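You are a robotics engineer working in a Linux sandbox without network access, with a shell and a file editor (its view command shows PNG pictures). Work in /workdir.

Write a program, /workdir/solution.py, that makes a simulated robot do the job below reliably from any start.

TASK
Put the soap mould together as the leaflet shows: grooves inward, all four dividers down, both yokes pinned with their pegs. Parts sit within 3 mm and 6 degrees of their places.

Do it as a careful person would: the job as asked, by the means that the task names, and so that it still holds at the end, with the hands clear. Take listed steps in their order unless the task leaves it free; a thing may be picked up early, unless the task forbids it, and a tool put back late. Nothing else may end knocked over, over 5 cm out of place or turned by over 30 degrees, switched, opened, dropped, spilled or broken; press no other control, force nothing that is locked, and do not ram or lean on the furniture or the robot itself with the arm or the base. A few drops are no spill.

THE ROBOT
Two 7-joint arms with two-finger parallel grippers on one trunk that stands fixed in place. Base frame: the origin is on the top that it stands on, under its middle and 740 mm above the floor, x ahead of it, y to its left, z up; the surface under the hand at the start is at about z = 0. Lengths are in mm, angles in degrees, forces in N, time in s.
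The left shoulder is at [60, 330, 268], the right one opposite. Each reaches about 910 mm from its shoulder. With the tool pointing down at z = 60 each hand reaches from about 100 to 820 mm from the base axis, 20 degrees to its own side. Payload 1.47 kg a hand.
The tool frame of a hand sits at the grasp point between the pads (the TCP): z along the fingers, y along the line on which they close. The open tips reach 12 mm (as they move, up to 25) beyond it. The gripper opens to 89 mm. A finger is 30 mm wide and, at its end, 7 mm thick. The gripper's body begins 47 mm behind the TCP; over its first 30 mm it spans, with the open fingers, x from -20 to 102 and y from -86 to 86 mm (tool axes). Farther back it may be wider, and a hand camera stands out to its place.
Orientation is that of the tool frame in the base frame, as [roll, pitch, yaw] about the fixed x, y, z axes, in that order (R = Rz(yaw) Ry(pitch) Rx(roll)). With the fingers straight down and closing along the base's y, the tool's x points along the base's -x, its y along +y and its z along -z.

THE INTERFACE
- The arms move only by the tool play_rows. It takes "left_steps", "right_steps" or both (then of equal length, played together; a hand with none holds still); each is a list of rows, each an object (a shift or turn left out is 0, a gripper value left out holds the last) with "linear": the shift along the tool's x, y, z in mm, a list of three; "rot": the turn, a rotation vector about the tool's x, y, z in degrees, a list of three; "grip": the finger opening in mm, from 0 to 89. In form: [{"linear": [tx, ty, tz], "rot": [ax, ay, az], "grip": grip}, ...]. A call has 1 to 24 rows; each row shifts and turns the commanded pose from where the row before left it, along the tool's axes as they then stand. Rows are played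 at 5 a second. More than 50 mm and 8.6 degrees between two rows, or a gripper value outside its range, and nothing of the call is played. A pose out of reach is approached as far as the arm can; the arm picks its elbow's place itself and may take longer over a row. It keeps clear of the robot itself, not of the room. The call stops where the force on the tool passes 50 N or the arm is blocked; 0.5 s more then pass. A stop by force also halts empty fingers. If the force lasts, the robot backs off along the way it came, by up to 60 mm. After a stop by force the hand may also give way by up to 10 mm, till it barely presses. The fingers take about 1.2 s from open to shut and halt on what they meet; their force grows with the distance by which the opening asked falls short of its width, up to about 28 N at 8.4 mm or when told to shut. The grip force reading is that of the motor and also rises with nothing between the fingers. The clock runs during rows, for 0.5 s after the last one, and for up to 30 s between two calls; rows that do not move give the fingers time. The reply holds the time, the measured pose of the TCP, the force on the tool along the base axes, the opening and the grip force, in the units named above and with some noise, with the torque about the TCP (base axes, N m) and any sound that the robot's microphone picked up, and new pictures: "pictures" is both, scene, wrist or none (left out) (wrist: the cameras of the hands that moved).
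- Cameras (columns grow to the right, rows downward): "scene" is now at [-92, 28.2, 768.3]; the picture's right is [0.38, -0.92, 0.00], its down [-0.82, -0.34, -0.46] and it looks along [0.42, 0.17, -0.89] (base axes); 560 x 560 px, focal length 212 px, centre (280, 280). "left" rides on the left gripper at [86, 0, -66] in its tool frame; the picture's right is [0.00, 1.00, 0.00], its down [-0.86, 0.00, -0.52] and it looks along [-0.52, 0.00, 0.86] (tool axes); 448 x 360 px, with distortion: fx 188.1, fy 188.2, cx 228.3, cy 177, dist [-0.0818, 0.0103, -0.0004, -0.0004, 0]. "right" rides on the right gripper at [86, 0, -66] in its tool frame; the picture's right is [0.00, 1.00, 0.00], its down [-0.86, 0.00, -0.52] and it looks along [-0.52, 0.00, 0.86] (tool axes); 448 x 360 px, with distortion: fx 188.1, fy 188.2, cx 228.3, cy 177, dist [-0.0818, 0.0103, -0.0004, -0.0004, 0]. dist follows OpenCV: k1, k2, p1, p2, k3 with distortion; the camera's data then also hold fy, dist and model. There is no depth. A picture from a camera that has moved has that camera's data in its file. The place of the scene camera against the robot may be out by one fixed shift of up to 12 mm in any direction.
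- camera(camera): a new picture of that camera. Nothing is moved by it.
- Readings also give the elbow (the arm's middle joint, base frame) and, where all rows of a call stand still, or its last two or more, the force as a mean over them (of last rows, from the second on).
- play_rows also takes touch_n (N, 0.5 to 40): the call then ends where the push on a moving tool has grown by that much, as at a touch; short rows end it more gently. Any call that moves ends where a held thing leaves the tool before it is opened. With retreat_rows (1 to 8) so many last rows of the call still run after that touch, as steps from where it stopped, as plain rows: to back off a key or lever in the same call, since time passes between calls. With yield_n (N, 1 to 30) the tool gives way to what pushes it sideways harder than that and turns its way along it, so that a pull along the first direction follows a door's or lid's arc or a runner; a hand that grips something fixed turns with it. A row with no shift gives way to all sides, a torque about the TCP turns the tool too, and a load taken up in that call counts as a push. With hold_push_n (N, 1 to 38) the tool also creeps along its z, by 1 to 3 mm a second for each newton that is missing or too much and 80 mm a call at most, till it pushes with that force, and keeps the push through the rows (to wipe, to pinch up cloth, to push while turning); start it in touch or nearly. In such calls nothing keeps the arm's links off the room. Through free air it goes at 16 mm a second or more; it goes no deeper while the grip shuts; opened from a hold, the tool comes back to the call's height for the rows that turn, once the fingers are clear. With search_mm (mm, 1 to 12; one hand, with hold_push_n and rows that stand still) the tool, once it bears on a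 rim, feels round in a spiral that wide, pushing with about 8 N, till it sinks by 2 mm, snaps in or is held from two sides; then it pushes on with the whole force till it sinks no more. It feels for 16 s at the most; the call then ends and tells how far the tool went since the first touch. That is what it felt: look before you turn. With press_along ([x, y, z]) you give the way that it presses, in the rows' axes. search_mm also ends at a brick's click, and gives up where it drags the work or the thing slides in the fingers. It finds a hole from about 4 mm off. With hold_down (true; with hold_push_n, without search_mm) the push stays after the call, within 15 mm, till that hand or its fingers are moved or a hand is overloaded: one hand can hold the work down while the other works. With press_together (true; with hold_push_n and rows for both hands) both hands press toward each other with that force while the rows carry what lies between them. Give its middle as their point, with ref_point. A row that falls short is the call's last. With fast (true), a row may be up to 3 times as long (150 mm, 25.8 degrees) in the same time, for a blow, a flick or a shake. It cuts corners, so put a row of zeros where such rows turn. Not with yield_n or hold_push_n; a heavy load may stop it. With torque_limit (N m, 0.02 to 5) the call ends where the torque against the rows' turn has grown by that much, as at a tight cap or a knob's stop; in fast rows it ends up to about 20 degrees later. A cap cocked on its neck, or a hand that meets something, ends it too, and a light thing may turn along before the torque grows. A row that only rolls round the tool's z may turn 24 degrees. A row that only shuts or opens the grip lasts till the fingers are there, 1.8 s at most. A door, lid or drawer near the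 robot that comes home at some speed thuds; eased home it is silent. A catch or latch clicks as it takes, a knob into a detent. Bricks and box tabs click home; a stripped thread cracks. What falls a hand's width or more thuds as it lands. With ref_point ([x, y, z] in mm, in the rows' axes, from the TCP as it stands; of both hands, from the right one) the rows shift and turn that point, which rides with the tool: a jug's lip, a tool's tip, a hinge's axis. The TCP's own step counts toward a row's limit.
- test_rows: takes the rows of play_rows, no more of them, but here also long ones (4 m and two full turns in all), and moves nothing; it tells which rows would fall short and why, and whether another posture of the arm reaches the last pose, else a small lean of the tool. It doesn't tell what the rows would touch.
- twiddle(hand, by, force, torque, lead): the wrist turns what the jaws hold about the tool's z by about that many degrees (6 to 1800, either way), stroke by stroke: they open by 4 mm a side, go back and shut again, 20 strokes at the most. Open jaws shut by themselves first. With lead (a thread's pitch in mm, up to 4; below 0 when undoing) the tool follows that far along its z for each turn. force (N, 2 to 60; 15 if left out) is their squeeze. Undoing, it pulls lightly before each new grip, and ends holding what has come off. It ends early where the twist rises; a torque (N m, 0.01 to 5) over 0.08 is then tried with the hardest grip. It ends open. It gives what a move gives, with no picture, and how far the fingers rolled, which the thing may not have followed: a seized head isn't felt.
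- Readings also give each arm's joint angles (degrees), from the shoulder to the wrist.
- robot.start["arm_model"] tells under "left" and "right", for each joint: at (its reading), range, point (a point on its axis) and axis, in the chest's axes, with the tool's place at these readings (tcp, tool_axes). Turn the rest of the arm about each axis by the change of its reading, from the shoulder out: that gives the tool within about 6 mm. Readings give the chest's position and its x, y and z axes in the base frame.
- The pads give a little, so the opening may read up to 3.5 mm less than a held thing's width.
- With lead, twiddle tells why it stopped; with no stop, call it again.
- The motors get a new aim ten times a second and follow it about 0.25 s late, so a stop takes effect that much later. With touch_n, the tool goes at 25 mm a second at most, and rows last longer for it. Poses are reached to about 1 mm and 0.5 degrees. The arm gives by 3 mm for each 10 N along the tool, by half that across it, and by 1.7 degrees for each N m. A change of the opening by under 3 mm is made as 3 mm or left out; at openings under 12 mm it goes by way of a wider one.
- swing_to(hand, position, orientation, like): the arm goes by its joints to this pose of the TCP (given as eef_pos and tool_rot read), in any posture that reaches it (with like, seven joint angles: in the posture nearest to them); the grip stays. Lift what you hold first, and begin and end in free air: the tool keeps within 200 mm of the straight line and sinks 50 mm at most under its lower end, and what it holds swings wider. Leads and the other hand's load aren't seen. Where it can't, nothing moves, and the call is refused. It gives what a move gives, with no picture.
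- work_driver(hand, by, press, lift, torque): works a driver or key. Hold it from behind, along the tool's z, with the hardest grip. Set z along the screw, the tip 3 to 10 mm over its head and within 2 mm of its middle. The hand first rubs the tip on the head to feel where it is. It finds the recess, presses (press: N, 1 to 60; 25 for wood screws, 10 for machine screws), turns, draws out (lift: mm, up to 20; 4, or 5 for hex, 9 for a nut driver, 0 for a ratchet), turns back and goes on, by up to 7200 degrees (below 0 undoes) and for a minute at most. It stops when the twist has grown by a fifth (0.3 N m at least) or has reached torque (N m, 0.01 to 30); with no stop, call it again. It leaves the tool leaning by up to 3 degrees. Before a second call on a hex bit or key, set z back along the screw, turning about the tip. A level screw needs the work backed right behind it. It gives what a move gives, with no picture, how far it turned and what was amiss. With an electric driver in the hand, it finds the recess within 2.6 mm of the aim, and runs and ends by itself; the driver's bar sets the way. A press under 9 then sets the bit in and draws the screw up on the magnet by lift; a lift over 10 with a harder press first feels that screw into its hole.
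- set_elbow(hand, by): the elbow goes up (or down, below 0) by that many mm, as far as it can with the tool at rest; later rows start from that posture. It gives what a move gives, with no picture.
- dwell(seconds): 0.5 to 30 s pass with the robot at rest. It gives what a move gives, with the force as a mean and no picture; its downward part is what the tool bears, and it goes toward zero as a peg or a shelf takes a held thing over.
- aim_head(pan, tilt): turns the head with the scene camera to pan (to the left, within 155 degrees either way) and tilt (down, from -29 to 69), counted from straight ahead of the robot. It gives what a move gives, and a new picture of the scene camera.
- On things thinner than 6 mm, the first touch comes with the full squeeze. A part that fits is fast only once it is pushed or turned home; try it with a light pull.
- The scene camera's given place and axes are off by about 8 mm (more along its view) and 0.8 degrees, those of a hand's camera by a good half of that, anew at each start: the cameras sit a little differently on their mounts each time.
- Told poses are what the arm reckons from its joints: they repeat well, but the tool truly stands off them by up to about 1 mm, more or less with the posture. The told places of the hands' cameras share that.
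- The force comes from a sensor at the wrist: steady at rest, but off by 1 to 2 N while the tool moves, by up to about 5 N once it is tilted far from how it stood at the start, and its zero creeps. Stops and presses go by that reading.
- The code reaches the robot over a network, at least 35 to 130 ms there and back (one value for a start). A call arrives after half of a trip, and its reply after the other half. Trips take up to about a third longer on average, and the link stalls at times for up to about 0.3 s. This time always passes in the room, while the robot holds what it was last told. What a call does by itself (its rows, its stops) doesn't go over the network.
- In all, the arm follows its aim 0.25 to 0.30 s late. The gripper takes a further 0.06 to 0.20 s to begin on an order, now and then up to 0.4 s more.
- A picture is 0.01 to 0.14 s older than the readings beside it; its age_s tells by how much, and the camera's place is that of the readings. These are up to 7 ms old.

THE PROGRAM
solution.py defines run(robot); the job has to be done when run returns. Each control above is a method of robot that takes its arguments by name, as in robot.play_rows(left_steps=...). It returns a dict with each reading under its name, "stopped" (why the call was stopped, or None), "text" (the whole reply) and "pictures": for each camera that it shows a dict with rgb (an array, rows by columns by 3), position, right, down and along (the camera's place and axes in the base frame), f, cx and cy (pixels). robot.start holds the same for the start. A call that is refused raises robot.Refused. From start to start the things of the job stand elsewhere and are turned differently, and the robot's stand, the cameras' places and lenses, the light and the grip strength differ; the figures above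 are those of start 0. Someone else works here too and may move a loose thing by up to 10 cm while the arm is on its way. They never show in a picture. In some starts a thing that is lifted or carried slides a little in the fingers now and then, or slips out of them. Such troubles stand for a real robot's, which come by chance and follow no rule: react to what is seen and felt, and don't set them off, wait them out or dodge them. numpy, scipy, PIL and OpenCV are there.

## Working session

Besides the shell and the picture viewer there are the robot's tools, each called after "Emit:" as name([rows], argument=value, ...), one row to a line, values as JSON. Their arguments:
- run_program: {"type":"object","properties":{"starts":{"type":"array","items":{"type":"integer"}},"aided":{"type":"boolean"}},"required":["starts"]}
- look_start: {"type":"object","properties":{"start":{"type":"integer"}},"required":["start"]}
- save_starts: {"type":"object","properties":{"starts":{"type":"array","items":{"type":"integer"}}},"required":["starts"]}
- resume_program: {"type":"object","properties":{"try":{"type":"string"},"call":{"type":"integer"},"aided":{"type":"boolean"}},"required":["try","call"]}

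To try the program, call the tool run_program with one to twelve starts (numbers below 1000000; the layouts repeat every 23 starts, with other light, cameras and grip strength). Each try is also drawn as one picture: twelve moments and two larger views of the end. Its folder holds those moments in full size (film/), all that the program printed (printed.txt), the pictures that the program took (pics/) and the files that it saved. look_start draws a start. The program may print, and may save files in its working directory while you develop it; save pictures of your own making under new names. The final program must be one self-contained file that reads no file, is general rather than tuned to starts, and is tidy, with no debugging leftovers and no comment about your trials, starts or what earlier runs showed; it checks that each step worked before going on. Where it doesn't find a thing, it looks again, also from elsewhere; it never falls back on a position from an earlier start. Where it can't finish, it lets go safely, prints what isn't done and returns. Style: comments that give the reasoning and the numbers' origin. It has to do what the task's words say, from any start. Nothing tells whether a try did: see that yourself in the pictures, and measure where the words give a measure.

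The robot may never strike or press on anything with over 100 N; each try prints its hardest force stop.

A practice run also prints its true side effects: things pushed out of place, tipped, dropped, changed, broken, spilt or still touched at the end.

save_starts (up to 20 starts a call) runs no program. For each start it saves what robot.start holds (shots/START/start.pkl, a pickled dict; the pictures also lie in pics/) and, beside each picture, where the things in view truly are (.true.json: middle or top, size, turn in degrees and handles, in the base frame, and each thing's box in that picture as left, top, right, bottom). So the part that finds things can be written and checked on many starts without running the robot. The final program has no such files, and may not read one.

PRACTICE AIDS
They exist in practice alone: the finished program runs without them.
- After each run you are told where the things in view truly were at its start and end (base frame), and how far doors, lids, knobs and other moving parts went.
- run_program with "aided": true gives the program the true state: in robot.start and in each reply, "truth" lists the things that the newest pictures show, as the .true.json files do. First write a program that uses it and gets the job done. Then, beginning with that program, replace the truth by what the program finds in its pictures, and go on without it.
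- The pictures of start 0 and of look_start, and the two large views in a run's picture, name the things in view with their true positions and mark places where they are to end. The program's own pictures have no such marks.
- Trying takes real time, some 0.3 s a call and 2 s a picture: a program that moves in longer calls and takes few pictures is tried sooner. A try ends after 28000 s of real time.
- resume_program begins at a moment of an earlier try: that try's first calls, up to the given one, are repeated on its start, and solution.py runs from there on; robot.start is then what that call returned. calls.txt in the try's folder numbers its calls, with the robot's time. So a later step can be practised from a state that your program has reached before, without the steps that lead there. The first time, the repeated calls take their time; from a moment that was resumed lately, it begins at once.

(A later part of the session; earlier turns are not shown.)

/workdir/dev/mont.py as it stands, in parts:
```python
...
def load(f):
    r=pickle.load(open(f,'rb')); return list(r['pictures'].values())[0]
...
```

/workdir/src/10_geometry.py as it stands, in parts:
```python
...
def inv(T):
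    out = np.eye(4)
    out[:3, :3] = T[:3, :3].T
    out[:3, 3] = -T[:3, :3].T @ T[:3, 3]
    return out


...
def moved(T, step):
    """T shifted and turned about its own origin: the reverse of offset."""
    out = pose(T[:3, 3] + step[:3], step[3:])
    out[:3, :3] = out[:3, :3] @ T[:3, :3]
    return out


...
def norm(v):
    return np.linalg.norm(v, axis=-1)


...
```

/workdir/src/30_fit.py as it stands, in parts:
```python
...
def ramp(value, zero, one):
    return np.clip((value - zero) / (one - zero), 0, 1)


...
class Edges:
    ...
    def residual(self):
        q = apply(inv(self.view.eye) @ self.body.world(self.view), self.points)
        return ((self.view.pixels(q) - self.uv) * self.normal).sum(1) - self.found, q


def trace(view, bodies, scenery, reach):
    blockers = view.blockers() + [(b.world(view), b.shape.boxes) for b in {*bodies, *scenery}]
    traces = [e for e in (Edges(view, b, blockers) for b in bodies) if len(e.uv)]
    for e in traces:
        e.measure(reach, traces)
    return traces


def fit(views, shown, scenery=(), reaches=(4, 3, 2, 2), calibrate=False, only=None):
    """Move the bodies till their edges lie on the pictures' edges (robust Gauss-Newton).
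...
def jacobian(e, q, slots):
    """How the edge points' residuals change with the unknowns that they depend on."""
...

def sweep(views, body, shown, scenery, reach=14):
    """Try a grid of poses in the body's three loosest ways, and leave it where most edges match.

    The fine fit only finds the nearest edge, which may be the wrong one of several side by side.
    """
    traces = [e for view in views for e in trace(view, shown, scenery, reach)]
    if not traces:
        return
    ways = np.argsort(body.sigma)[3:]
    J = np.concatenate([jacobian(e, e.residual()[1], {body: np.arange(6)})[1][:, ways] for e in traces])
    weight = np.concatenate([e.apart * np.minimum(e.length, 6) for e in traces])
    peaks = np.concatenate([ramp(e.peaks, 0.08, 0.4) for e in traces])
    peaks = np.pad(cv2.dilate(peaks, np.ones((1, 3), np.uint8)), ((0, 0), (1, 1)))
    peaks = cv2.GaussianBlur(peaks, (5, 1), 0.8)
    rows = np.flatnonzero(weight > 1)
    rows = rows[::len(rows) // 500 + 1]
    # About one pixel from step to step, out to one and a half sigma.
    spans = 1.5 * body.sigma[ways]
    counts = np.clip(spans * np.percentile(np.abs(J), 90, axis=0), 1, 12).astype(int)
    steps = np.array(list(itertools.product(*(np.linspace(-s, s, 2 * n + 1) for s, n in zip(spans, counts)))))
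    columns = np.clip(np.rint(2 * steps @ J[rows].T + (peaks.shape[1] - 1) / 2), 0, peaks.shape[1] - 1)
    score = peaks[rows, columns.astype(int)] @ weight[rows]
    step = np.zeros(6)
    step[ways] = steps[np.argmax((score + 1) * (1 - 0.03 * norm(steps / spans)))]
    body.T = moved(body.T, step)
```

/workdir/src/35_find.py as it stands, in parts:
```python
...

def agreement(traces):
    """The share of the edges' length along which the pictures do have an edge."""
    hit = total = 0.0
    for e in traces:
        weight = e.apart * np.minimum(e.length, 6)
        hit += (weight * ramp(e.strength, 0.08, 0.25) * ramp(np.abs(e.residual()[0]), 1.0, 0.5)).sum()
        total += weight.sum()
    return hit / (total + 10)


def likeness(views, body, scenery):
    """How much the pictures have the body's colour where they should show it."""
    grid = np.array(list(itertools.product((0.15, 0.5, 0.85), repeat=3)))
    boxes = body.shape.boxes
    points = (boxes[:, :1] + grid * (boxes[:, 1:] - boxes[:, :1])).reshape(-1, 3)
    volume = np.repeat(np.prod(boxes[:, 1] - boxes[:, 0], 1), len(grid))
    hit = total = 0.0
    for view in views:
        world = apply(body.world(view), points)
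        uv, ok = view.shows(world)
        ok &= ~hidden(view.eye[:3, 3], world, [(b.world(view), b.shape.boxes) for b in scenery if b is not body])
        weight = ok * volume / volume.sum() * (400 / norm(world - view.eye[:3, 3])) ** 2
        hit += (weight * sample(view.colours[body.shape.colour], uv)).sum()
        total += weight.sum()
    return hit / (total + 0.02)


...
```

```bash
cd /workdir && cat src/60_job.py src/70_debug.py
```

```text
# ---------------------------------------------------------------- the job
IN_HAND = (3, 0.3, 3, 0.3, 3, 0.3)              # flat pads leave it free only to slide and swivel between them
IN_MOULD = (0.5, 0.5, 0.3, 0.3, 0.3, 0.3)

# For each kind of part: the width that the fingers take, how far down its top they reach,
# and how far above its seat it first meets the mould.
WIDTH = {SIDE: 16, END: 18, DIVIDER: 5, YOKE: 20, PEG: 18}
REACH = {SIDE: 26, END: 24, DIVIDER: 24, YOKE: 12.5, PEG: 17}
ENTRY = {SIDE: BASE_TOP - POCKET_FLOOR, END: RIM - BASE_TOP, DIVIDER: RIM - BASE_TOP, YOKE: YOKE_LEGS, PEG: PEG_SHANK}
OFF_CENTRE = {SIDE: (0, -39, 39, -78, 78), END: (0, -22, 22), YOKE: (0, -33, 33)}
SPARE = 18              # mm more than the part's width, for the open fingers

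# The leaflet's steps, each with its places on the base.
STEPS = [(SIDE, [pose((0, POCKET_Y, POCKET_FLOOR)), pose((0, -POCKET_Y, POCKET_FLOOR), (0, 0, 180))]),
         (END, [pose((x, 0, BASE_TOP), (0, 0, 90)) for x in END_X]),
         (DIVIDER, [pose((x, 0, BASE_TOP), (0, 0, 90)) for x in DIVIDER_X]),
         (YOKE, [pose((x, 0, RIM - YOKE_LEGS), (0, 0, 90)) for x in END_X]),
         (PEG, [pose((x, 0, RIM - YOKE_LEGS)) for x in END_X])]


def twins(shape):
    """The turns that leave a part looking the same."""
    return [spin(z=a) for a in range(0, 360, {SIDE: 360, PEG: 15}.get(shape, 180))]


def grasps(part):
    """Ways to take a part across its thickness, each as a cost and a tool pose in the part's frame.

    Beside an arm's foot the hand has no room over the part's middle: it may then take it nearer
    an end, and lean in the part's plane.
    """
    shape, found = part.shape, []
    for heading, lean, along in itertools.product(
            range(0, 360, 15 if shape is PEG else 180), (0, -15, 15, -30, 30), OFF_CENTRE.get(shape, (0,))):
        # The finger's lowest corner goes equally deep at any lean, and nearer the middle as it leans.
        corner = np.copysign(15, lean)
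        T = (pose((along, 0, shape.size[2] - REACH[shape]), (0, 0, heading)) @ shift(-corner * (1 - abs(lean) / 45))
             @ spin(y=180 - lean) @ shift(-corner, 0, -tip_reach(WIDTH[shape])))
        camera = apply(T, (104, 0, -47))
        if box_distance(camera[None], shape.hull)[0] > 10:
            found.append(((lean / 12) ** 2 + (12 * along / shape.size[0]) ** 2 / 2, T))
    return sorted(found, key=lambda f: f[0])


class Job(Bench):
    def __init__(self, robot):
        super().__init__(robot)
        self.base = Body(BASE, shift(-999), ON_TABLE)
        self.left = {shape: list(places) for shape, places in STEPS}

    def loose(self, shape):
        return [b for b in self.bodies if b.shape is shape and b.root is not self.base]

    def mounted(self, shape):
        return [b for b in self.bodies if b.shape is shape and b.root is self.base]

    def survey(self):
        """Find the table's extent and every part, and calibrate the hand cameras on them."""
        views = self.first_views()
        self.room = Room(views)
        self.choose_berths()
        for arm in self.arms:
            # Look out toward the table's end on this side, and back from near the arm's foot.
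            end = self.room.high[1] if arm.side > 0 else self.room.low[1]
            for xy in ((330, arm.side * 170), (250, arm.side * max(abs(end) - 220, 380))):
                views += self.look_at(xy, views)
        self.room = Room(views)
        holder = Body(HOLDER, shift(-999), ON_TABLE)
        dividers = [Body(DIVIDER, pose((x, 0, HOLDER_FLOOR), (0, 0, 90)), IN_HOLDER, holder) for x in HOLDER_X]
        # The big things come first: they calibrate the cameras, and hide look-alikes of the small ones.
        for things in ([self.base, holder], [Body(s, shift(-999), ON_TABLE) for s in (SIDE, SIDE, YOKE, YOKE)],
                       [Body(s, shift(-999), ON_TABLE) for s in (END, END, PEG, PEG)]):
            for body in things:
                self.bodies += family(body, dividers)
                self.find(body, views)
            fit(views, self.bodies, reaches=(3, 2, 2), calibrate=True)
        self.room = Room(views, self.bodies)
        self.choose_berths()
        log('room', self.room.low, self.room.high, [(a.camera.error, a.camera.spread) for a in self.arms])  #DBG

    def seat(self, shape, place):
        """A place on the base, corrected for where the parts under it truly sit."""
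        if shape is SIDE:
            return place
        out, sides = place.copy(), self.mounted(SIDE)
        nearest = lambda kind: min(self.mounted(kind), key=lambda b: norm(b.T[:2, 3] - place[:2, 3]))
        if shape in (END, DIVIDER):
            out[:2, 3] += np.mean([b.T[:2, 3] for b in sides], 0)
        elif shape is YOKE:
            out[:2, 3] = nearest(END).T[0, 3], np.mean([b.T[1, 3] for b in sides])
        else:
            out[:2, 3] = (nearest(END).T[:2, 3] + nearest(YOKE).T[:2, 3]) / 2
        return out

    def plan(self, shape):
        """The least awkward choice of part, arm, grasp and place; None if no arm can do both ends."""
        opening, known = WIDTH[shape] + SPARE, {}

        def strain(arm, T, without, above):
            key = arm, without, (np.round(T, 2) + 0.0).tobytes()
            if key not in known:
                known[key] = self.strain(arm, T, opening, without, above)
            return known[key]

        best = np.inf, None
        for part, arm in itertools.product(self.loose(shape), self.arms):
            for cost, grasp in grasps(part):
                taking = cost + strain(arm, part.world() @ grasp, part, HOVER) if cost < best[0] else cost
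                for place, twin in itertools.product(self.left[shape], twins(shape)) if taking < best[0] else ():
                    total = taking + strain(arm, self.base.T @ place @ twin @ grasp, None, ENTRY[shape] + 30)
                    best = min(best, (total, (part, arm, grasp, place, twin)), key=lambda b: b[0])
        log('plan', shape.name, best[0], best[1] and (best[1][1].name, best[1][0].world()[:3, 3], best[1][3][:2, 3]))  #DBG
        return best[1]

    def check(self, arm, body):
        """Fit a body anew in a picture from where the hand is; if it has been moved, find it and say so."""
        view, was = arm.look(), body.T
        match = search(Chart([view], self.room, was[:2, 3], 130 + body.shape.size[0] / 2), body, self.resting, 1)
        log('check', body.shape.name, match, offset(body.T, was))  #DBG
        if match < MATCH:
            body.put(was, ON_TABLE)
            self.find(body, [], was[:2, 3], 260)
            raise Trouble(f'the {body.shape.name} was not where it had been')
        if norm(apply(body.T, body.shape.bounds.mean(0)) - apply(was, body.shape.bounds.mean(0))) > 12:
            raise Trouble(f'the {body.shape.name} has been moved')
        # A look-alike turn of it may have matched best; keep the frame that the plan was made in.
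        if body.shape is not HOLDER and not (body is self.base and self.mounted(SIDE)):
            turns = [spin(z=a) for a in range(0, 360, 1 if body.shape is PEG else 180)] if body.shape is not SIDE else [np.eye(4)]
            body.put(min((body.T @ t for t in turns), key=lambda T: norm(offset(T, was)[3:])), ON_TABLE)
        if norm(offset(body.T, was)[3:]) > 10:
            raise Trouble(f'the {body.shape.name} has been turned')
        return view

    def take(self, arm, part, grasp):
        shape = part.shape
        self.travel(arm, shift(z=HOVER) @ part.world() @ grasp)
        arm.grip(WIDTH[shape] + SPARE)
        view = self.check(arm, part.root)
        fit([view], family(part.root, self.resting), self.resting, (2, 2))
        goal = view.as_told(part.world() @ grasp)
        arm.move(shift(z=HOVER - 25) @ goal)
        stopped = arm.move(goal, 5, touch_n=5)
        log('take', shape.name, stopped, offset(arm.pose, goal))  #DBG
        if stopped:
            arm.lift(HOVER, 15)
            raise Trouble(f'the fingers met something on the way down to the {shape.name}')
        arm.grip(0)
        log('grip', arm.opening, arm.force)  #DBG
        if not -4.5 < arm.opening - WIDTH[shape] < 2:
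            arm.grip(WIDTH[shape] + SPARE)
            arm.lift(HOVER, 15)
            raise Trouble(f'the fingers missed the {shape.name}')
        part.put(inv(grasp), IN_HAND, arm.name)
        arm.load = part
        # Slowly at first: a divider has to come out of its slot without taking the holder along.
        stopped = arm.play(arm.line(shift(z=24) @ arm.aim, 4) + arm.line(shift(z=HOVER) @ arm.aim, 15, shift(z=24) @ arm.aim))
        log('lift', stopped, arm.opening, arm.force)  #DBG
        if stopped:
            raise Trouble(f'lifting the {shape.name} was stopped: {stopped}')

    def sight(self, arm, place, twin):
        """From one picture of both the held part and the mould: the tool's pose with the part seated."""
        part, view = arm.load, arm.look()
        mould = family(self.base, self.resting)
        scenery = self.resting + [part]
        part.put(part.T, IN_HAND, arm.name)
        sweep([view], part, [part], scenery)
        self.base.put(self.base.T, ON_TABLE)
        sweep([view], self.base, mould, scenery)
        traces = fit([view], mould + [part], scenery, (3, 2, 2))
        held, below = (agreement([e for e in traces if (e.body is part) == k]) for k in (True, False))
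        goal = view.as_told(self.base.T @ self.seat(part.shape, place) @ twin @ inv(part.T))
        log('sight', held, below, 'hand', offset(part.T, part.expected), 'base', offset(self.base.T, self.base.expected)[[0, 1, 5]], 'slack', view.slack[:3], 'miss', offset(inv(self.base.T) @ view.tool @ part.T, inv(self.base.T) @ goal @ part.T))  #DBG
        keep(view, traces)  #DBG
        if below < MATCH:
            raise Trouble('the mould is not where it was')
        return view, goal

    def insert(self, arm, place, twin):
        part = arm.load
        shape, entry = part.shape, ENTRY[part.shape]
        self.travel(arm, shift(z=entry + 25) @ self.base.T @ self.seat(shape, place) @ twin @ inv(part.T))
        foot = corners(shape.bounds)[::2] * (0 if shape is PEG else 1)
        for _ in range(6):
            view, goal = self.sight(arm, place, twin)
            ready = shift(z=entry + 3) @ goal
            miss = apply(view.tool @ part.T, foot) - apply(ready @ part.T, foot)
            if norm(miss[:, :2]).max() < 0.4 and np.abs(miss[:, 2]).max() < 3:
                break
            arm.move(ready @ inv(view.tool) @ arm.aim, 5)
        left = lambda: (arm.pose @ part.T)[2, 3] - (goal @ part.T)[2, 3]
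        start = arm.aim
        down = lambda height: shift(z=height - entry - 3) @ start
        rows = arm.line(down(entry - 3), 1) + arm.line(down(min(3, entry - 4)), 3, down(entry - 3))
        rows += arm.line(down(-3), 1, rows[-1])
        stopped = arm.play(rows, touch_n=5)
        log('down', stopped, left(), arm.force, offset(arm.pose, goal))  #DBG
        if left() > 2:
            stopped = arm.play([arm.aim] * 3, hold_push_n=10, search_mm=3)
            arm.aim = arm.pose
            log('search', arm.readings['text'][:300], left(), arm.force, offset(arm.pose, goal))  #DBG
        if left() > 2:
            arm.lift(entry + 10 - left(), 5)
            raise Trouble(f'the {shape.name} does not go down')
        arm.grip(WIDTH[shape] + 12)
        part.put(self.seat(shape, place) @ twin, (1, 1, 1, 1, 1, 1), self.base)
        arm.load = None
        self.left[shape] = [p for p in self.left[shape] if p is not place]
        arm.move(shift(z=50) @ arm.aim, 10)
        view = arm.look()
        traces = fit([view], family(self.base, self.resting), self.resting, (3, 2, 2))
        log('placed', agreement([e for e in traces if e.body is part]), part.T[:3, 3], offset(part.T, part.expected), part.spread)  #DBG
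        keep(view, traces)  #DBG
        part.put(part.T, IN_MOULD, self.base)

    def assemble(self):
        self.survey()
        for shape, places in STEPS:
            for _ in range(len(places) + 3):
                if not self.left[shape]:
                    break
                try:
                    choice = self.plan(shape)
                    if not choice:
                        return
                    part, arm, grasp, place, twin = choice
                    self.take(arm, part, grasp)
                    self.insert(arm, place, twin)
                except Trouble as trouble:
                    print(trouble)
                    if any(a.load for a in self.arms):
                        return
            if self.left[shape]:
                return


def run(robot):
    try:  #DBG
        Job(robot).assemble()
    finally:  #DBG
        dump()  #DBG


import pickle, time  #DBG
np.set_printoptions(precision=2, suppress=True, linewidth=200)  #DBG
KEPT = []  #DBG
def log(*a):  #DBG
    open('log.txt', 'a').write(' '.join('%.2f' % x if isinstance(x, float) else str(x) for x in a) + '\n')  #DBG
def keep(view, traces):  #DBG
    im = cv2.resize((255 * (view.rgb / 255.) ** .7).astype(np.uint8), None, fx=2, fy=2, interpolation=cv2.INTER_CUBIC)  #DBG
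    for e in traces:  #DBG
        r, q = e.residual()  #DBG
        for p, sp, rr, w in zip(view.pixels(q), e.span, r, e.weight):  #DBG
            c = (0, 200, 255) if w < .1 else (0, 255, 0) if abs(rr) < .7 else (255, 0, 0)  #DBG
            a, b = (((p + k * sp + .5) * 2 - .5) * 16 for k in (-.12, .12))  #DBG
            cv2.line(im, tuple(a.astype(int).tolist()), tuple(b.astype(int).tolist()), c, 1, cv2.LINE_AA, 4)  #DBG
    KEPT.append(0)  #DBG
    cv2.imwrite('k%03d.jpg' % len(KEPT), im[:, :, ::-1]); log('   k%03d' % len(KEPT))  #DBG
LOOKS = []  #DBG
_look = Arm.look  #DBG
def look(self):  #DBG
    p = self.robot.camera(camera=self.name)['pictures'][self.name]  #DBG
    LOOKS.append((p, self.name, self.opening, self.camera.error.copy(), self.camera.table_hue.copy()))  #DBG
    return View(p, self.camera, self.name, self.opening)  #DBG
Arm.look = look  #DBG
def dump():  #DBG
    pickle.dump(LOOKS, open('looks.pkl', 'wb'))  #DBG
```

View /workdir/start0/pics/000_scene.png

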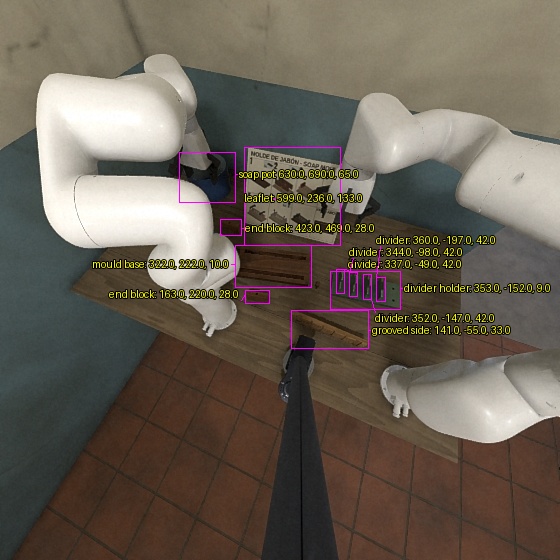

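```bash
cd /workdir && ls runs runs/011_start3 && cat runs/011_start3/log.txt && cat dev/k.py dev/mont.py dev/env.py dev/lay.py dev/plan.py
```

```text
runs:
002_start1
004_start1
005_start1
006_start1
007_start12
007_start17
008_start0
008_start1
008_start10
008_start2
008_start20
008_start3
008_start4
008_start5
008_start6
008_start7
008_start8
008_start9
009_start0
010_start0
011_start3
011_start8
012_start3

runs/011_start3:
calls.txt
film
film.png
k001.jpg
k002.jpg
k003.jpg
k004.jpg
k005.jpg
k006.jpg
k007.jpg
k008.jpg
k009.jpg
k010.jpg
k011.jpg
k012.jpg
k013.jpg
k014.jpg
k015.jpg
k016.jpg
k017.jpg
k018.jpg
k019.jpg
k020.jpg
log.txt
looks.pkl
pics
printed.txt
solution.py
find mould base 0.68 [285.86 133.63   0.61] -90.71
find divider holder 0.65 [ 330.31 -207.45    0.35] -92.50
find grooved side 0.75 [ 125.79 -115.16    0.14] -69.92
find grooved side 0.68 [237.85 452.91   0.16] 98.03
find yoke 0.91 [415.59 398.26   0.24] 15.61
find yoke 0.85 [413.84 528.41   0.17] -177.33
find end block 0.78 [154.12 128.29   0.08] -47.74
find end block 0.74 [405.37 262.61   0.09] 101.12
find peg 0.78 [ 442.15 -260.84    0.03] -150.50
find peg 0.74 [ 203.95 -252.51    0.03] -108.96
room [ -80. -606.] [832. 834.] [(array([-2.52, -0.  ,  4.83,  0.1 , -0.11, -0.38]), array([0.25, 0.26, 0.21, 0.03, 0.03, 0.03])), (array([-5.97,  3.36, -0.79,  0.26, -0.28, -0.06]), array([0.37, 0.39, 0.29, 0.05, 0.04, 0.04]))]
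plan grooved side 1.13 ('left', array([ 125.93, -115.24,    0.15]), array([ 0. , 45.5]))
check grooved side 0.78 [ 1.   -0.3   0.05  0.01  0.   -0.01]
take grooved side None [-0.07 -0.61 -0.01  0.21 -0.15  0.16]
grip 16.00 [-0.5 -0.1  0.1]
lift None 16.00 [-0.3 -0.6 -1.4]
sight 0.93 0.87 hand [-0.09  0.18  0.88  0.3  -0.1   0.  ] base [-0.07 11.37  0.07] slack [ 0.   -0.12  0.16] miss [10.79  0.91 33.22  0.33  0.02 -0.01]
   k001
sight 0.94 0.78 hand [ 0.16 -0.04 -0.01  0.    0.09  0.01] base [ 0.04 12.14 -0.03] slack [ 0.   -0.05  0.04] miss [11.94  0.5  12.18  0.29 -0.05  0.03]
   k002
sight 0.94 0.77 hand [-0.02  0.    0.    0.01 -0.01 -0.01] base [ 0.07 -0.94 -0.  ] slack [-0.   -0.06  0.1 ] miss [-1.12 -0.84 11.95 -0.32  0.24  0.04]
   k003
sight 0.95 0.77 hand [-0.01 -0.01  0.01 -0.    0.01  0.02] base [ 0.09 11.99  0.  ] slack [-0.   -0.09  0.11] miss [12.29 -0.34 12.04 -0.18 -0.2  -0.03]
   k004
sight 0.95 0.77 hand [ 0.01 -0.02  0.01  0.02 -0.01 -0.01] base [-0.02 -0.43 -0.02] slack [-0.    0.05 -0.07] miss [-0.27  0.3  12.31  0.25 -0.01 -0.01]
   k005
sight 0.94 0.76 hand [ 0.02 -0.03 -0.02  0.05  0.02 -0.02] base [-0.23 10.96  0.02] slack [-0.   -0.06  0.06] miss [10.69  1.1  12.03  0.3  -0.05  0.01]
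   k006
down stopped in row 7 (left hand): the force on the tool changed by as much as was asked; the commanded pose now lies on the row's line, as far along as the tool got 8.92 [-0.1 -0.5  0.1] [-1.29 -0.87  8.91  0.21  0.36 -0.  ]
search time: 129.6
left_eef_pos: [331.7, 177.6, 78.4]
left_tool_rot: [178.9, 3.2, -89.8]
left_ft_force: [-4.5, 2.4, 5.1]
left_mean force: [-1.01, -0.33, 6.65]
left_wrist_torque: [-0.08, 0.15, -0.26]
left_gripper_width: 16.0
left_finger_force: 27.9
left_joint angles: [31.4, -12.5, -1.1, 157.7, -4.1, 37.4, - 1.22 [-4.5  2.4  5.1] [-0.89 -0.17  1.11  3.21  0.76  0.52]
placed 0.72 [-0.12 45.74 11.39] [-0.12  0.24  0.39  0.62 -0.66  0.44] [0.88 0.53 0.29 0.47 0.19 0.07]
   k007
plan grooved side 2.01 ('left', array([237.84, 452.85,   0.16]), array([  0. , -45.5]))
check grooved side 0.78 [-0.91  1.18  0.01 -0.    0.    0.09]
take grooved side None [ 0.29 -0.12  0.41 -0.09 -0.02  0.18]
grip 16.00 [ 0.  -0.3 -0.1]
lift None 16.00 [-0.4 -0.1 -1.8]
sight 0.80 0.51 hand [-5.2   0.34 -0.26  0.1  -0.16  0.1 ] base [ 5.29  3.78 -2.86] slack [ 0.01 -0.26  0.43] miss [ 0.47 -5.24 33.86 -0.09  0.04  2.84]
   k008
sight 0.81 0.47 hand [ 0.02  0.   -0.3  -0.02 -0.07 -0.01] base [-4.66 -2.58  2.57] slack [-0.01 -0.21  0.35] miss [-4.73  4.85 12.32  0.24  0.35 -2.43]
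   k009
sight 0.68 0.52 hand [-0.01  0.01  0.14  0.04  0.02 -0.03] base [ 5.78  3.1  -0.48] slack [ 0.01 -0.2   0.32] miss [ 3.46 -5.36 12.25 -0.07 -0.21  0.19]
   k010
sight 0.84 0.56 hand [ 0.03  0.06 -0.08 -0.1   0.    0.03] base [-5.56 -1.22  0.72] slack [-0.01 -0.15  0.25] miss [-1.59  5.63 11.23 -0.16 -0.19 -0.54]
   k011
sight 0.83 0.56 hand [-0.03  0.05  0.01 -0.06  0.    0.02] base [-0.55 -0.38  0.1 ] slack [-0.   -0.06  0.09] miss [-1.06  0.32 13.27  0.18  0.41 -0.21]
   k012
sight 0.82 0.52 hand [-0.03 -0.01 -0.07  0.   -0.08  0.01] base [ 0.12  0.42 -0.04] slack [ 0.   -0.11  0.18] miss [ 1.27 -0.42 11.47 -0.12 -0.2  -0.12]
   k013
down stopped in row 7 (left hand): the force on the tool changed by as much as was asked; the commanded pose now lies on the row's line, as far along as the tool got 8.94 [-0.6 -0.2  0. ] [-0.1  -0.83  8.94 -0.03  0.15 -0.06]
search time: 180.5
left_eef_pos: [239.5, 173.9, 77.3]
left_tool_rot: [-179.9, 0.8, -90.6]
left_ft_force: [3.5, 4.0, 8.2]
left_mean force: [-0.66, 0.01, 6.11]
left_wrist_torque: [0.09, -0.18, 0.43]
left_gripper_width: 16.0
left_finger_force: 28.4
left_joint angles: [40.5, -31.9, 1.3, 173.4, 0.0, 38.9, -49.0 1.23 [3.5 4.  8.2] [-0.6  -2.13  1.14  0.97 -0.05 -0.66]
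placed 0.80 [  0.03 -44.47  13.16] [ 0.03  1.03  2.16  1.04  0.24 -0.  ] [0.48 0.38 0.29 0.33 0.17 0.07]
   k014
plan end block 0.98 ('right', array([154.12, 128.24,   0.14]), array([104.2,   0. ]))
check end block 0.86 [-0.58 -0.87  0.03  0.    0.    0.08]
take end block None [ 0.36 -0.19 -0.37  0.07  0.05 -0.15]
grip 18.00 [0.7 0.7 0.4]
lift None 18.00 [ 0.5  0.3 -0.9]
sight 0.87 0.74 hand [-0.27  0.21 -0.51  0.05 -0.25 -0.07] base [-0.46 -4.46  0.2 ] slack [-0.01 -0.4   0.67] miss [-4.61  0.03 81.63 -0.17 -0.26 -0.36]
   k015
sight 0.88 0.71 hand [ 0.06 -0.07 -0.08  0.1  -0.01 -0.07] base [ 0.4  -0.53 -0.09] slack [ 0.01 -0.59  0.98] miss [-0.06 -0.45 59.81 -0.3   0.29  0.29]
   k016
sight 0.87 0.72 hand [ 0.24 -0.06  0.03  0.09  0.2  -0.  ] base [ 0.08 -0.08 -0.07] slack [ 0.01 -0.63  1.08] miss [-0.71  1.31 59.6   0.59  0.07  0.36]
   k017
sight 0.91 0.69 hand [-0.3   0.06  0.02 -0.07 -0.21  0.04] base [-0.11  0.41  0.12] slack [ 0.   -0.71  1.19] miss [ 0.11 -0.52 60.14 -0.12 -0.17 -0.3 ]
   k018
sight 0.90 0.73 hand [ 0.05  0.06  0.03 -0.07  0.06 -0.02] base [-0.13  0.71  0.03] slack [ 0.   -0.48  0.81] miss [ 0.84 -0.44 60.43 -0.06 -0.26 -0.31]
   k019
sight 0.88 0.76 hand [ 0.14 -0.   -0.07  0.01  0.03 -0.04] base [0.02 1.24 0.07] slack [ 0.01 -0.47  0.79] miss [ 0.64  0.28 60.1  -0.17  0.21  0.16]
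   k020
down stopped in row 7 (right hand): the force on the tool changed by as much as was asked; the commanded pose now lies on the row's line, as far along as the tool got 57.21 [ 0.6 -0.1  0.5] [ 0.94 -0.35 57.21  0.15  0.22  0.14]
search time: 229.8
left_eef_pos: [275.3, 702.6, 401.1]
left_tool_rot: [-180.0, -0.1, 60.2]
left_ft_force: [-0.2, -0.3, -0.2]
left_mean force: [-0.24, -0.36, -0.18]
left_wrist_torque: [0.04, -0.02, 0.0]
left_gripper_width: 28.4
left_finger_force: 0.1
left_joint angles: [-59.1, -7.8, -0.8, 97.0, -0.1, 90.7,  29.88 [ 1.2 -0.7  1.6] [ 7.24 -0.75 29.31  2.24  7.82  0.29]
import sys,cv2
from mont import mont
d=sys.argv[1];mont([cv2.imread(f'../runs/{d}/k{int(k):03d}.jpg')[:,:,::-1] for k in sys.argv[2:]],2,'a.png')
import cv2,glob,numpy as np,sys,pickle
def load(f):
    r=pickle.load(open(f,'rb')); return list(r['pictures'].values())[0]
def bright(rgb,g=.7): return (255*(rgb/255.)**g).clip(0,255).astype(np.uint8)
def mont(ims,n,out):
    h=max(i.shape[0] for i in ims); w=max(i.shape[1] for i in ims)
    ims=[np.pad(i,((0,h-i.shape[0]),(0,w-i.shape[1]),(0,0))) for i in ims]
    while len(ims)%n: ims.append(np.zeros_like(ims[0]))
    cv2.imwrite(out,np.vstack([np.hstack(ims[i:i+n]) for i in range(0,len(ims),n)])[:,:,::-1])
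import glob,pickle,time,sys,os
for f in sorted(glob.glob('/workdir/src/*.py')): exec(compile(open(f).read(),f,'exec'))
from mont import bright,mont,load
np.set_printoptions(precision=2,suppress=True,linewidth=160)
SH={'mould base':BASE,'grooved side':SIDE,'end block':END,'blue yoke':YOKE,'divider':DIVIDER,'divider holder':HOLDER,'locking peg':PEG}
def true_bodies(truth):
    B=[]
    for t in truth:
        if t['name'] in SH and not t['tilt']:
            y=t['yaw']+(90 if t['name'] in('end block','blue yoke','divider') else 0)
            B.append(Body(SH[t['name']],pose(t['centre'][:2]+[t['foot_top_z'][0]],(0,0,y)),(.5,.5,.05,.02,.02,.5)))
    return B
def draw(view,traces,s=3):
    im=cv2.resize(bright(view.rgb),None,fx=s,fy=s,interpolation=cv2.INTER_CUBIC)
    for e in traces:
        if e.view is not view: continue
        r,q=e.residual();uv=view.pixels(q)
        for p,sp,rr,w in zip(uv,e.span,r,e.weight):
            c=(0,255,0) if abs(rr)<.7 else (255,0,0)
            if w<.1:c=(0,200,255)
            a=((p-sp*.15+.5)*s-.5)*16;b=((p+sp*.15+.5)*s-.5)*16
            cv2.line(im,tuple(a.astype(int).tolist()),tuple(b.astype(int).tolist()),c,1,cv2.LINE_AA,4)
    return im
def survey_of(d):
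    log,tr=pickle.load(open(d+'/survey.pkl','rb'))
    cams={h:Camera() for h in('left','right')}
    return [View(p,cams[c],c) for c,p in log if c!='scene'],tr,cams
import json,pickle,sys,cv2,numpy as np
def things(s):
    seen={}
    for c in ['scene','left','right']:
        for t in json.load(open(f'/workdir/shots/{s}/pics/000_{c}.true.json'))['things']:
            seen[(t['name'],tuple(t['centre']))]=t
    return list(seen.values())
if __name__=='__main__':
  col={'mould base':(0,0,200),'grooved side':(0,140,255),'end block':(0,160,0),'blue yoke':(255,0,0),'locking peg':(200,0,200),'divider':(0,0,0),'divider holder':(120,120,120),'leaflet':(0,200,200),'soap pot':(200,200,0)}
  ims=[]
  for s in range(24):
    im=np.full((300,520,3),255,np.uint8)
    P=lambda x,y:(int(260-y*.29),int(250-x*.29))
    for t in things(s):
        a=np.radians(t['yaw']);R=np.array([[np.cos(a),-np.sin(a)],[np.sin(a),np.cos(a)]])
        pts=[P(*(R@np.array([i*t['size'][0]/2,j*t['size'][1]/2])+t['centre'][:2])) for i,j in((1,1),(1,-1),(-1,-1),(-1,1))]
        cv2.polylines(im,[np.array(pts)],True,col[t['name']],1)
        if t['name'] in('grooved side','mould base'):
            cv2.line(im,P(*t['centre'][:2]),P(*(R@np.array([0,40])+t['centre'][:2])),col[t['name']],1)
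    for y in(330,-330): cv2.circle(im,P(60,y),18,(0,0,0),1)
    cv2.circle(im,P(0,0),4,(0,0,0),1)
    cv2.putText(im,str(s),(5,20),0,.7,(0,0,0),2)
    cv2.rectangle(im,(0,0),(519,299),(0,0,0))
    ims.append(im)
  for k in range(2):
    cv2.imwrite(f'/workdir/dev/lay{k}.png',np.vstack([np.hstack(ims[k*12+i*3:k*12+i*3+3]) for i in range(4)]))
exec(open("env.py").read())
import lay
log=lambda *a:None
class R: pass
for d in sorted(glob.glob('../runs/00[78]_start*')):
    s=int(d.split('start')[1]);r=R();r.start=pickle.load(open(f'../shots/{s}/start.pkl','rb'))
    V,tr,cams=survey_of(d)
    for h in cams: first_calibration([v for v in V if v.hand==h])
    j=Job(r);j.bodies=true_bodies(tr);j.base=[b for b in j.bodies if b.shape is BASE][0]
    j.room=Room(V,j.bodies);j.choose_berths();out=[];t=time.time()
    log=lambda *a:out.append('%s %.1f'%(a[1][:3],a[2]))
    for sh,pl in STEPS:
        while j.loose(sh):
            c=j.plan(sh)
            if not c:
                out.append(str([b.T[:2,3] for b in j.loose(sh)]));j.bodies=[b for b in j.bodies if b not in j.loose(sh)];break
            part,arm,grasp,place,twin=c;out[-1]+=arm.name[0]+('%+.0f'%np.degrees(np.arcsin(grasp[2,0])) if abs(grasp[2,0])>.1 else '')
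            out[-1]+='@%.0f'%grasp[0,3] if abs(grasp[0,3])>20 else ''
            o=j.other(arm);P=j.bulk(arm,arm.posture(part.world()@grasp),30)[1:];o.readings[o.name+'_joint angles']=max(o.berths,key=lambda b:min(j.gap_to(o,b,*P),70))
            arm.aim=shift(z=HOVER)@part.world()@grasp;part.put(inv(grasp),IN_HAND,arm.name);arm.load=part;arm.readings[arm.name+'_gripper_width']=WIDTH[sh]
            try: st,_=j.route(arm,shift(z=ENTRY[sh]+25)@j.base.T@place@twin@grasp);out[-1]+='' if st[0][2,3]<220 else '^'
            except Trouble: out[-1]+='!'
            arm.load=None;part.put(place@twin,IN_MOULD,j.base);j.left[sh]=[p for p in j.left[sh] if p is not place]
    print(s,[round(a.berths[0][0]) for a in j.arms],' '.join(out),'%.0fs'%(time.time()-t))
```

```bash
cd /workdir/dev && python k.py 011_start3 2 7 9 20
```

```text
(no output)
```

View /workdir/dev/a.png

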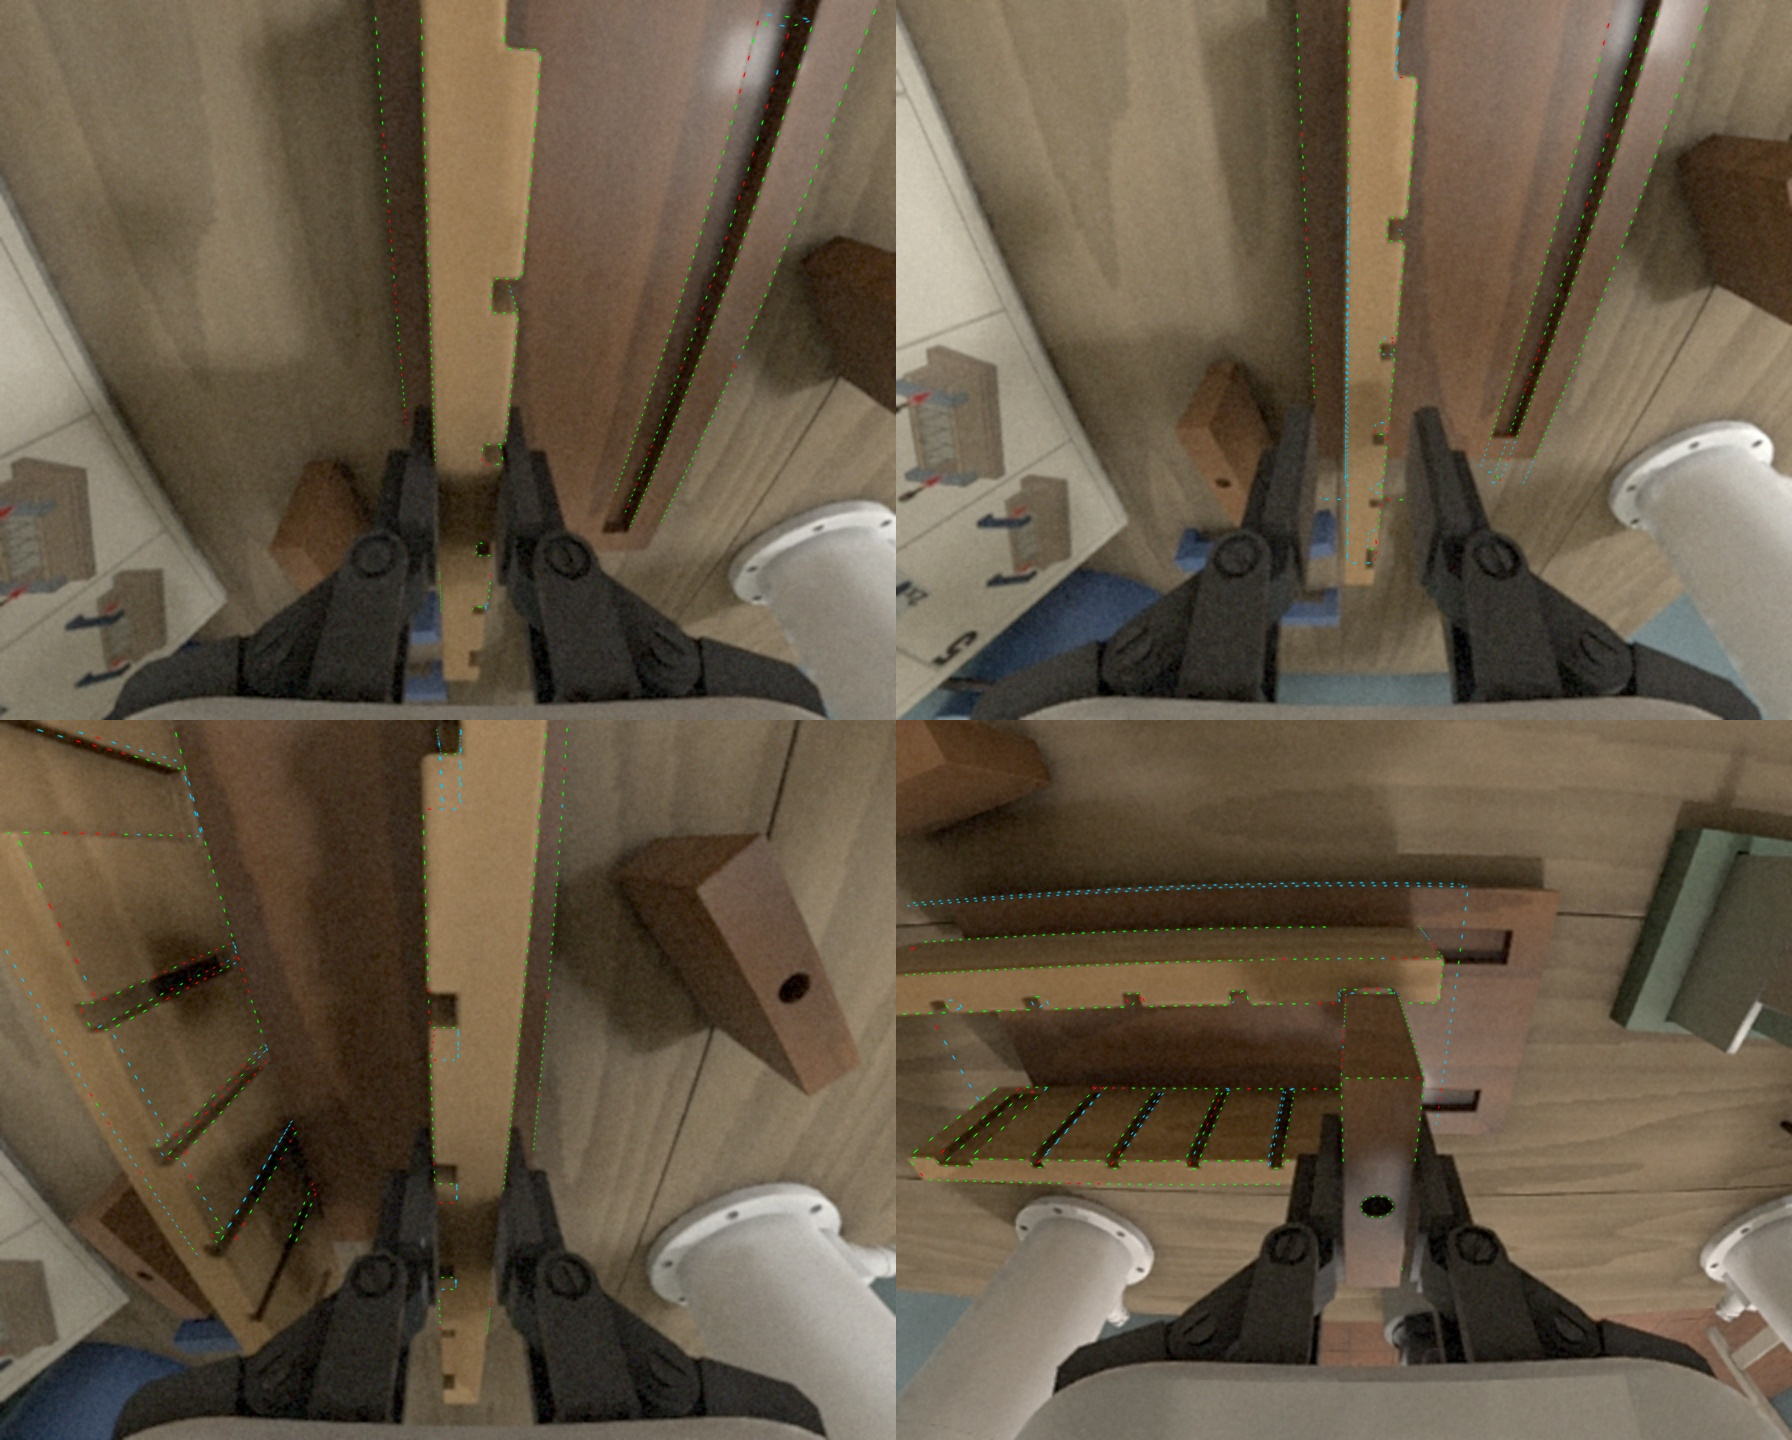

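```bash
cd /workdir && python - <<'E'
import re
s=open('src/30_fit.py').read()
i=s.index('def sweep(')
s=s[:i]+'''def leverage(traces, body):
    """The body's three loosest ways, how they move each edge point, and the say that each point has.

    Long edges tell nothing of how far along them a thing lies, so the few short ones count for more.
    """
    ways = np.argsort(body.sigma)[3:]
    J = np.concatenate([jacobian(e, e.residual()[1], {body: np.arange(6)})[1][:, ways] for e in traces])
    weight = np.concatenate([e.apart * np.minimum(e.length, 6) for e in traces])
    # A way that moves less than some 30 pixels of edge by 3 pixels is left to the expectation.
    known = J.T @ (J * weight[:, None]) + np.diag(270 / body.sigma[ways] ** 2)
    return ways, J, weight * (J @ np.linalg.inv(known) * J).sum(1) / 6 + weight / (2 * weight.sum() + 20)


def sweep(views, body, shown, scenery, reach=14):
    """Try a grid of poses in the body's three loosest ways, and leave it where most edges match.

    The fine fit only finds the nearest edge, which may be the wrong one of several side by side.
    """
    traces = [e for view in views for e in trace(view, shown, scenery, reach)]
    if not traces:
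        return
    ways, J, say = leverage(traces, body)
    peaks = np.concatenate([ramp(e.peaks, 0.08, 0.4) for e in traces])
    peaks = np.pad(cv2.dilate(peaks, np.ones((1, 3), np.uint8)), ((0, 0), (1, 1)))
    peaks = cv2.GaussianBlur(peaks, (5, 1), 0.8)
    rows = np.searchsorted(np.cumsum(say), (np.arange(400) + 0.5) / 400 * say.sum())
    # About one pixel from step to step, out to one and a half sigma.
    spans = 1.5 * body.sigma[ways]
    counts = np.clip(spans * np.percentile(np.abs(J[rows]), 90, axis=0), 1, 12).astype(int)
    steps = np.array(list(itertools.product(*(np.linspace(-s, s, 2 * n + 1) for s, n in zip(spans, counts)))))
    columns = np.clip(np.rint(2 * steps @ J[rows].T + (peaks.shape[1] - 1) / 2), 0, peaks.shape[1] - 1)
    score = peaks[rows, columns.astype(int)].mean(1)
    step = np.zeros(6)
    step[ways] = steps[np.argmax(score - 0.03 * norm(steps / spans))]
    body.T = moved(body.T, step)


def hits(e):
    """From 0 to 1 for each point: whether the picture has an edge right there."""
    return ramp(e.strength, 0.08, 0.25) * ramp(np.abs(e.residual()[0]), 1.0, 0.5)


def agreement(traces):
    """The share of the edges' length along which the pictures do have an edge."""
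    weights = [e.apart * np.minimum(e.length, 6) for e in traces]
    return sum(w @ hits(e) for w, e in zip(weights, traces)) / (sum(w.sum() for w in weights) + 10)


def track(views, body, shown, scenery, jumps=1):
    """Fit a body near where it is expected; a pose further off has to match clearly better."""
    best = -1, body.T
    for jump in range(jumps + 1):
        if jump:
            sweep(views, body, shown, scenery)
        traces = fit(views, shown, scenery, (3, 2), only=body)
        match = leverage(traces, body)[2] @ np.concatenate([hits(e) for e in traces]) if traces else 0.0
        if match > best[0] + 0.04:
            best = match, body.T
    match, body.T = best
    return match
'''
open('src/30_fit.py','w').write(s)
s=open('src/35_find.py').read()
a=s.index('def agreement(');b=s.index('def likeness(')
s=s[:a]+s[b:]
open('src/35_find.py','w').write(s)
E
cat dev/det.py; grep -v '^$' runs/011_start3/printed.txt | head -30; cd dev; python - <<'E'
import pickle
L=pickle.load(open('../runs/011_start3/looks.pkl','rb'))
print([(i,l[1][0],l[2]) for i,l in enumerate(L)])
E
```

```text
from env import *
LY=shift(z=9)@spin(y=90)@shift(z=-25)
def one(d):
    t0=time.time()
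    V,tr,cams=survey_of(d);B=true_bodies(tr)
    for h in cams: first_calibration([v for v in V if v.hand==h])
    e0=[c.error.copy() for c in cams.values()]
    room=Room(V)
    ch=Chart(V,room);known=[];out=[]
    for sh in(BASE,HOLDER,SIDE,SIDE,YOKE,YOKE,END,END,PEG,PEG):
        b=Body(sh,np.eye(4),ON_TABLE)
        kids=[Body(DIVIDER,pose((x,0,HOLDER_FLOOR),(0,0,90)),IN_HOLDER,b) for x in HOLDER_X] if sh is HOLDER else []
        s=search(ch,b,known+kids,[np.eye(4)]+[LY]*(sh is PEG));known+=[b]+kids
        if len(known) in(6,10):
            fit(V,known,reaches=(3,2,2),calibrate=True)
            room=Room(V,known);ch=Chart(V,room)
        t=min([t for t in B if t.shape is sh],key=lambda t:norm(b.T[:3,3]-t.T[:3,3]))
        out.append('%s %.2f/%.0f/%.0f'%(sh.name[:4],s,norm(b.T[:3,3]-t.T[:3,3]),0 if sh is PEG else wrap(yaw_of(b.T)-yaw_of(t.T),360 if sh in(SIDE,HOLDER) else 180)))
    for sh in(YOKE,END,PEG): out.append('x%.2f'%search(ch,Body(sh,np.eye(4),ON_TABLE),known))
    fit(V,known,reaches=(3,2,2),calibrate=True)
    print(d[-8:],room.low,room.high,[t['centre'][1]+250 for t in tr if t['name']=='soap pot'],'%.1fs'%(time.time()-t0),'\n  ',' '.join(out),flush=True)
    return np.dstack([(room.space>0)*255,np.clip(room.space*2,0,255),room.space*0]).astype(np.uint8)[::-1,::-1]
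from multiprocessing import Pool
cv2.setNumThreads(0)
mont(Pool(2).map(one,sorted(glob.glob('../runs/00[78]_start*'))),4,'a.png')
the end block does not go down
[(0, 'l', 88.8), (1, 'l', 88.8), (2, 'l', 88.8), (3, 'l', 88.8), (4, 'r', 88.8), (5, 'r', 88.8), (6, 'r', 88.8), (7, 'r', 88.8), (8, 'l', 88.8), (9, 'l', 88.8), (10, 'l', 88.8), (11, 'r', 88.8), (12, 'l', 34.0), (13, 'l', 16.0), (14, 'l', 16.0), (15, 'l', 16.0), (16, 'l', 16.0), (17, 'l', 16.0), (18, 'l', 16.0), (19, 'l', 28.4), (20, 'l', 34.4), (21, 'l', 16.0), (22, 'l', 16.0), (23, 'l', 16.0), (24, 'l', 16.0), (25, 'l', 16.0), (26, 'l', 16.0), (27, 'l', 28.4), (28, 'r', 36.4), (29, 'r', 18.0), (30, 'r', 18.0), (31, 'r', 18.0), (32, 'r', 18.0), (33, 'r', 18.0), (34, 'r', 18.0)]
```

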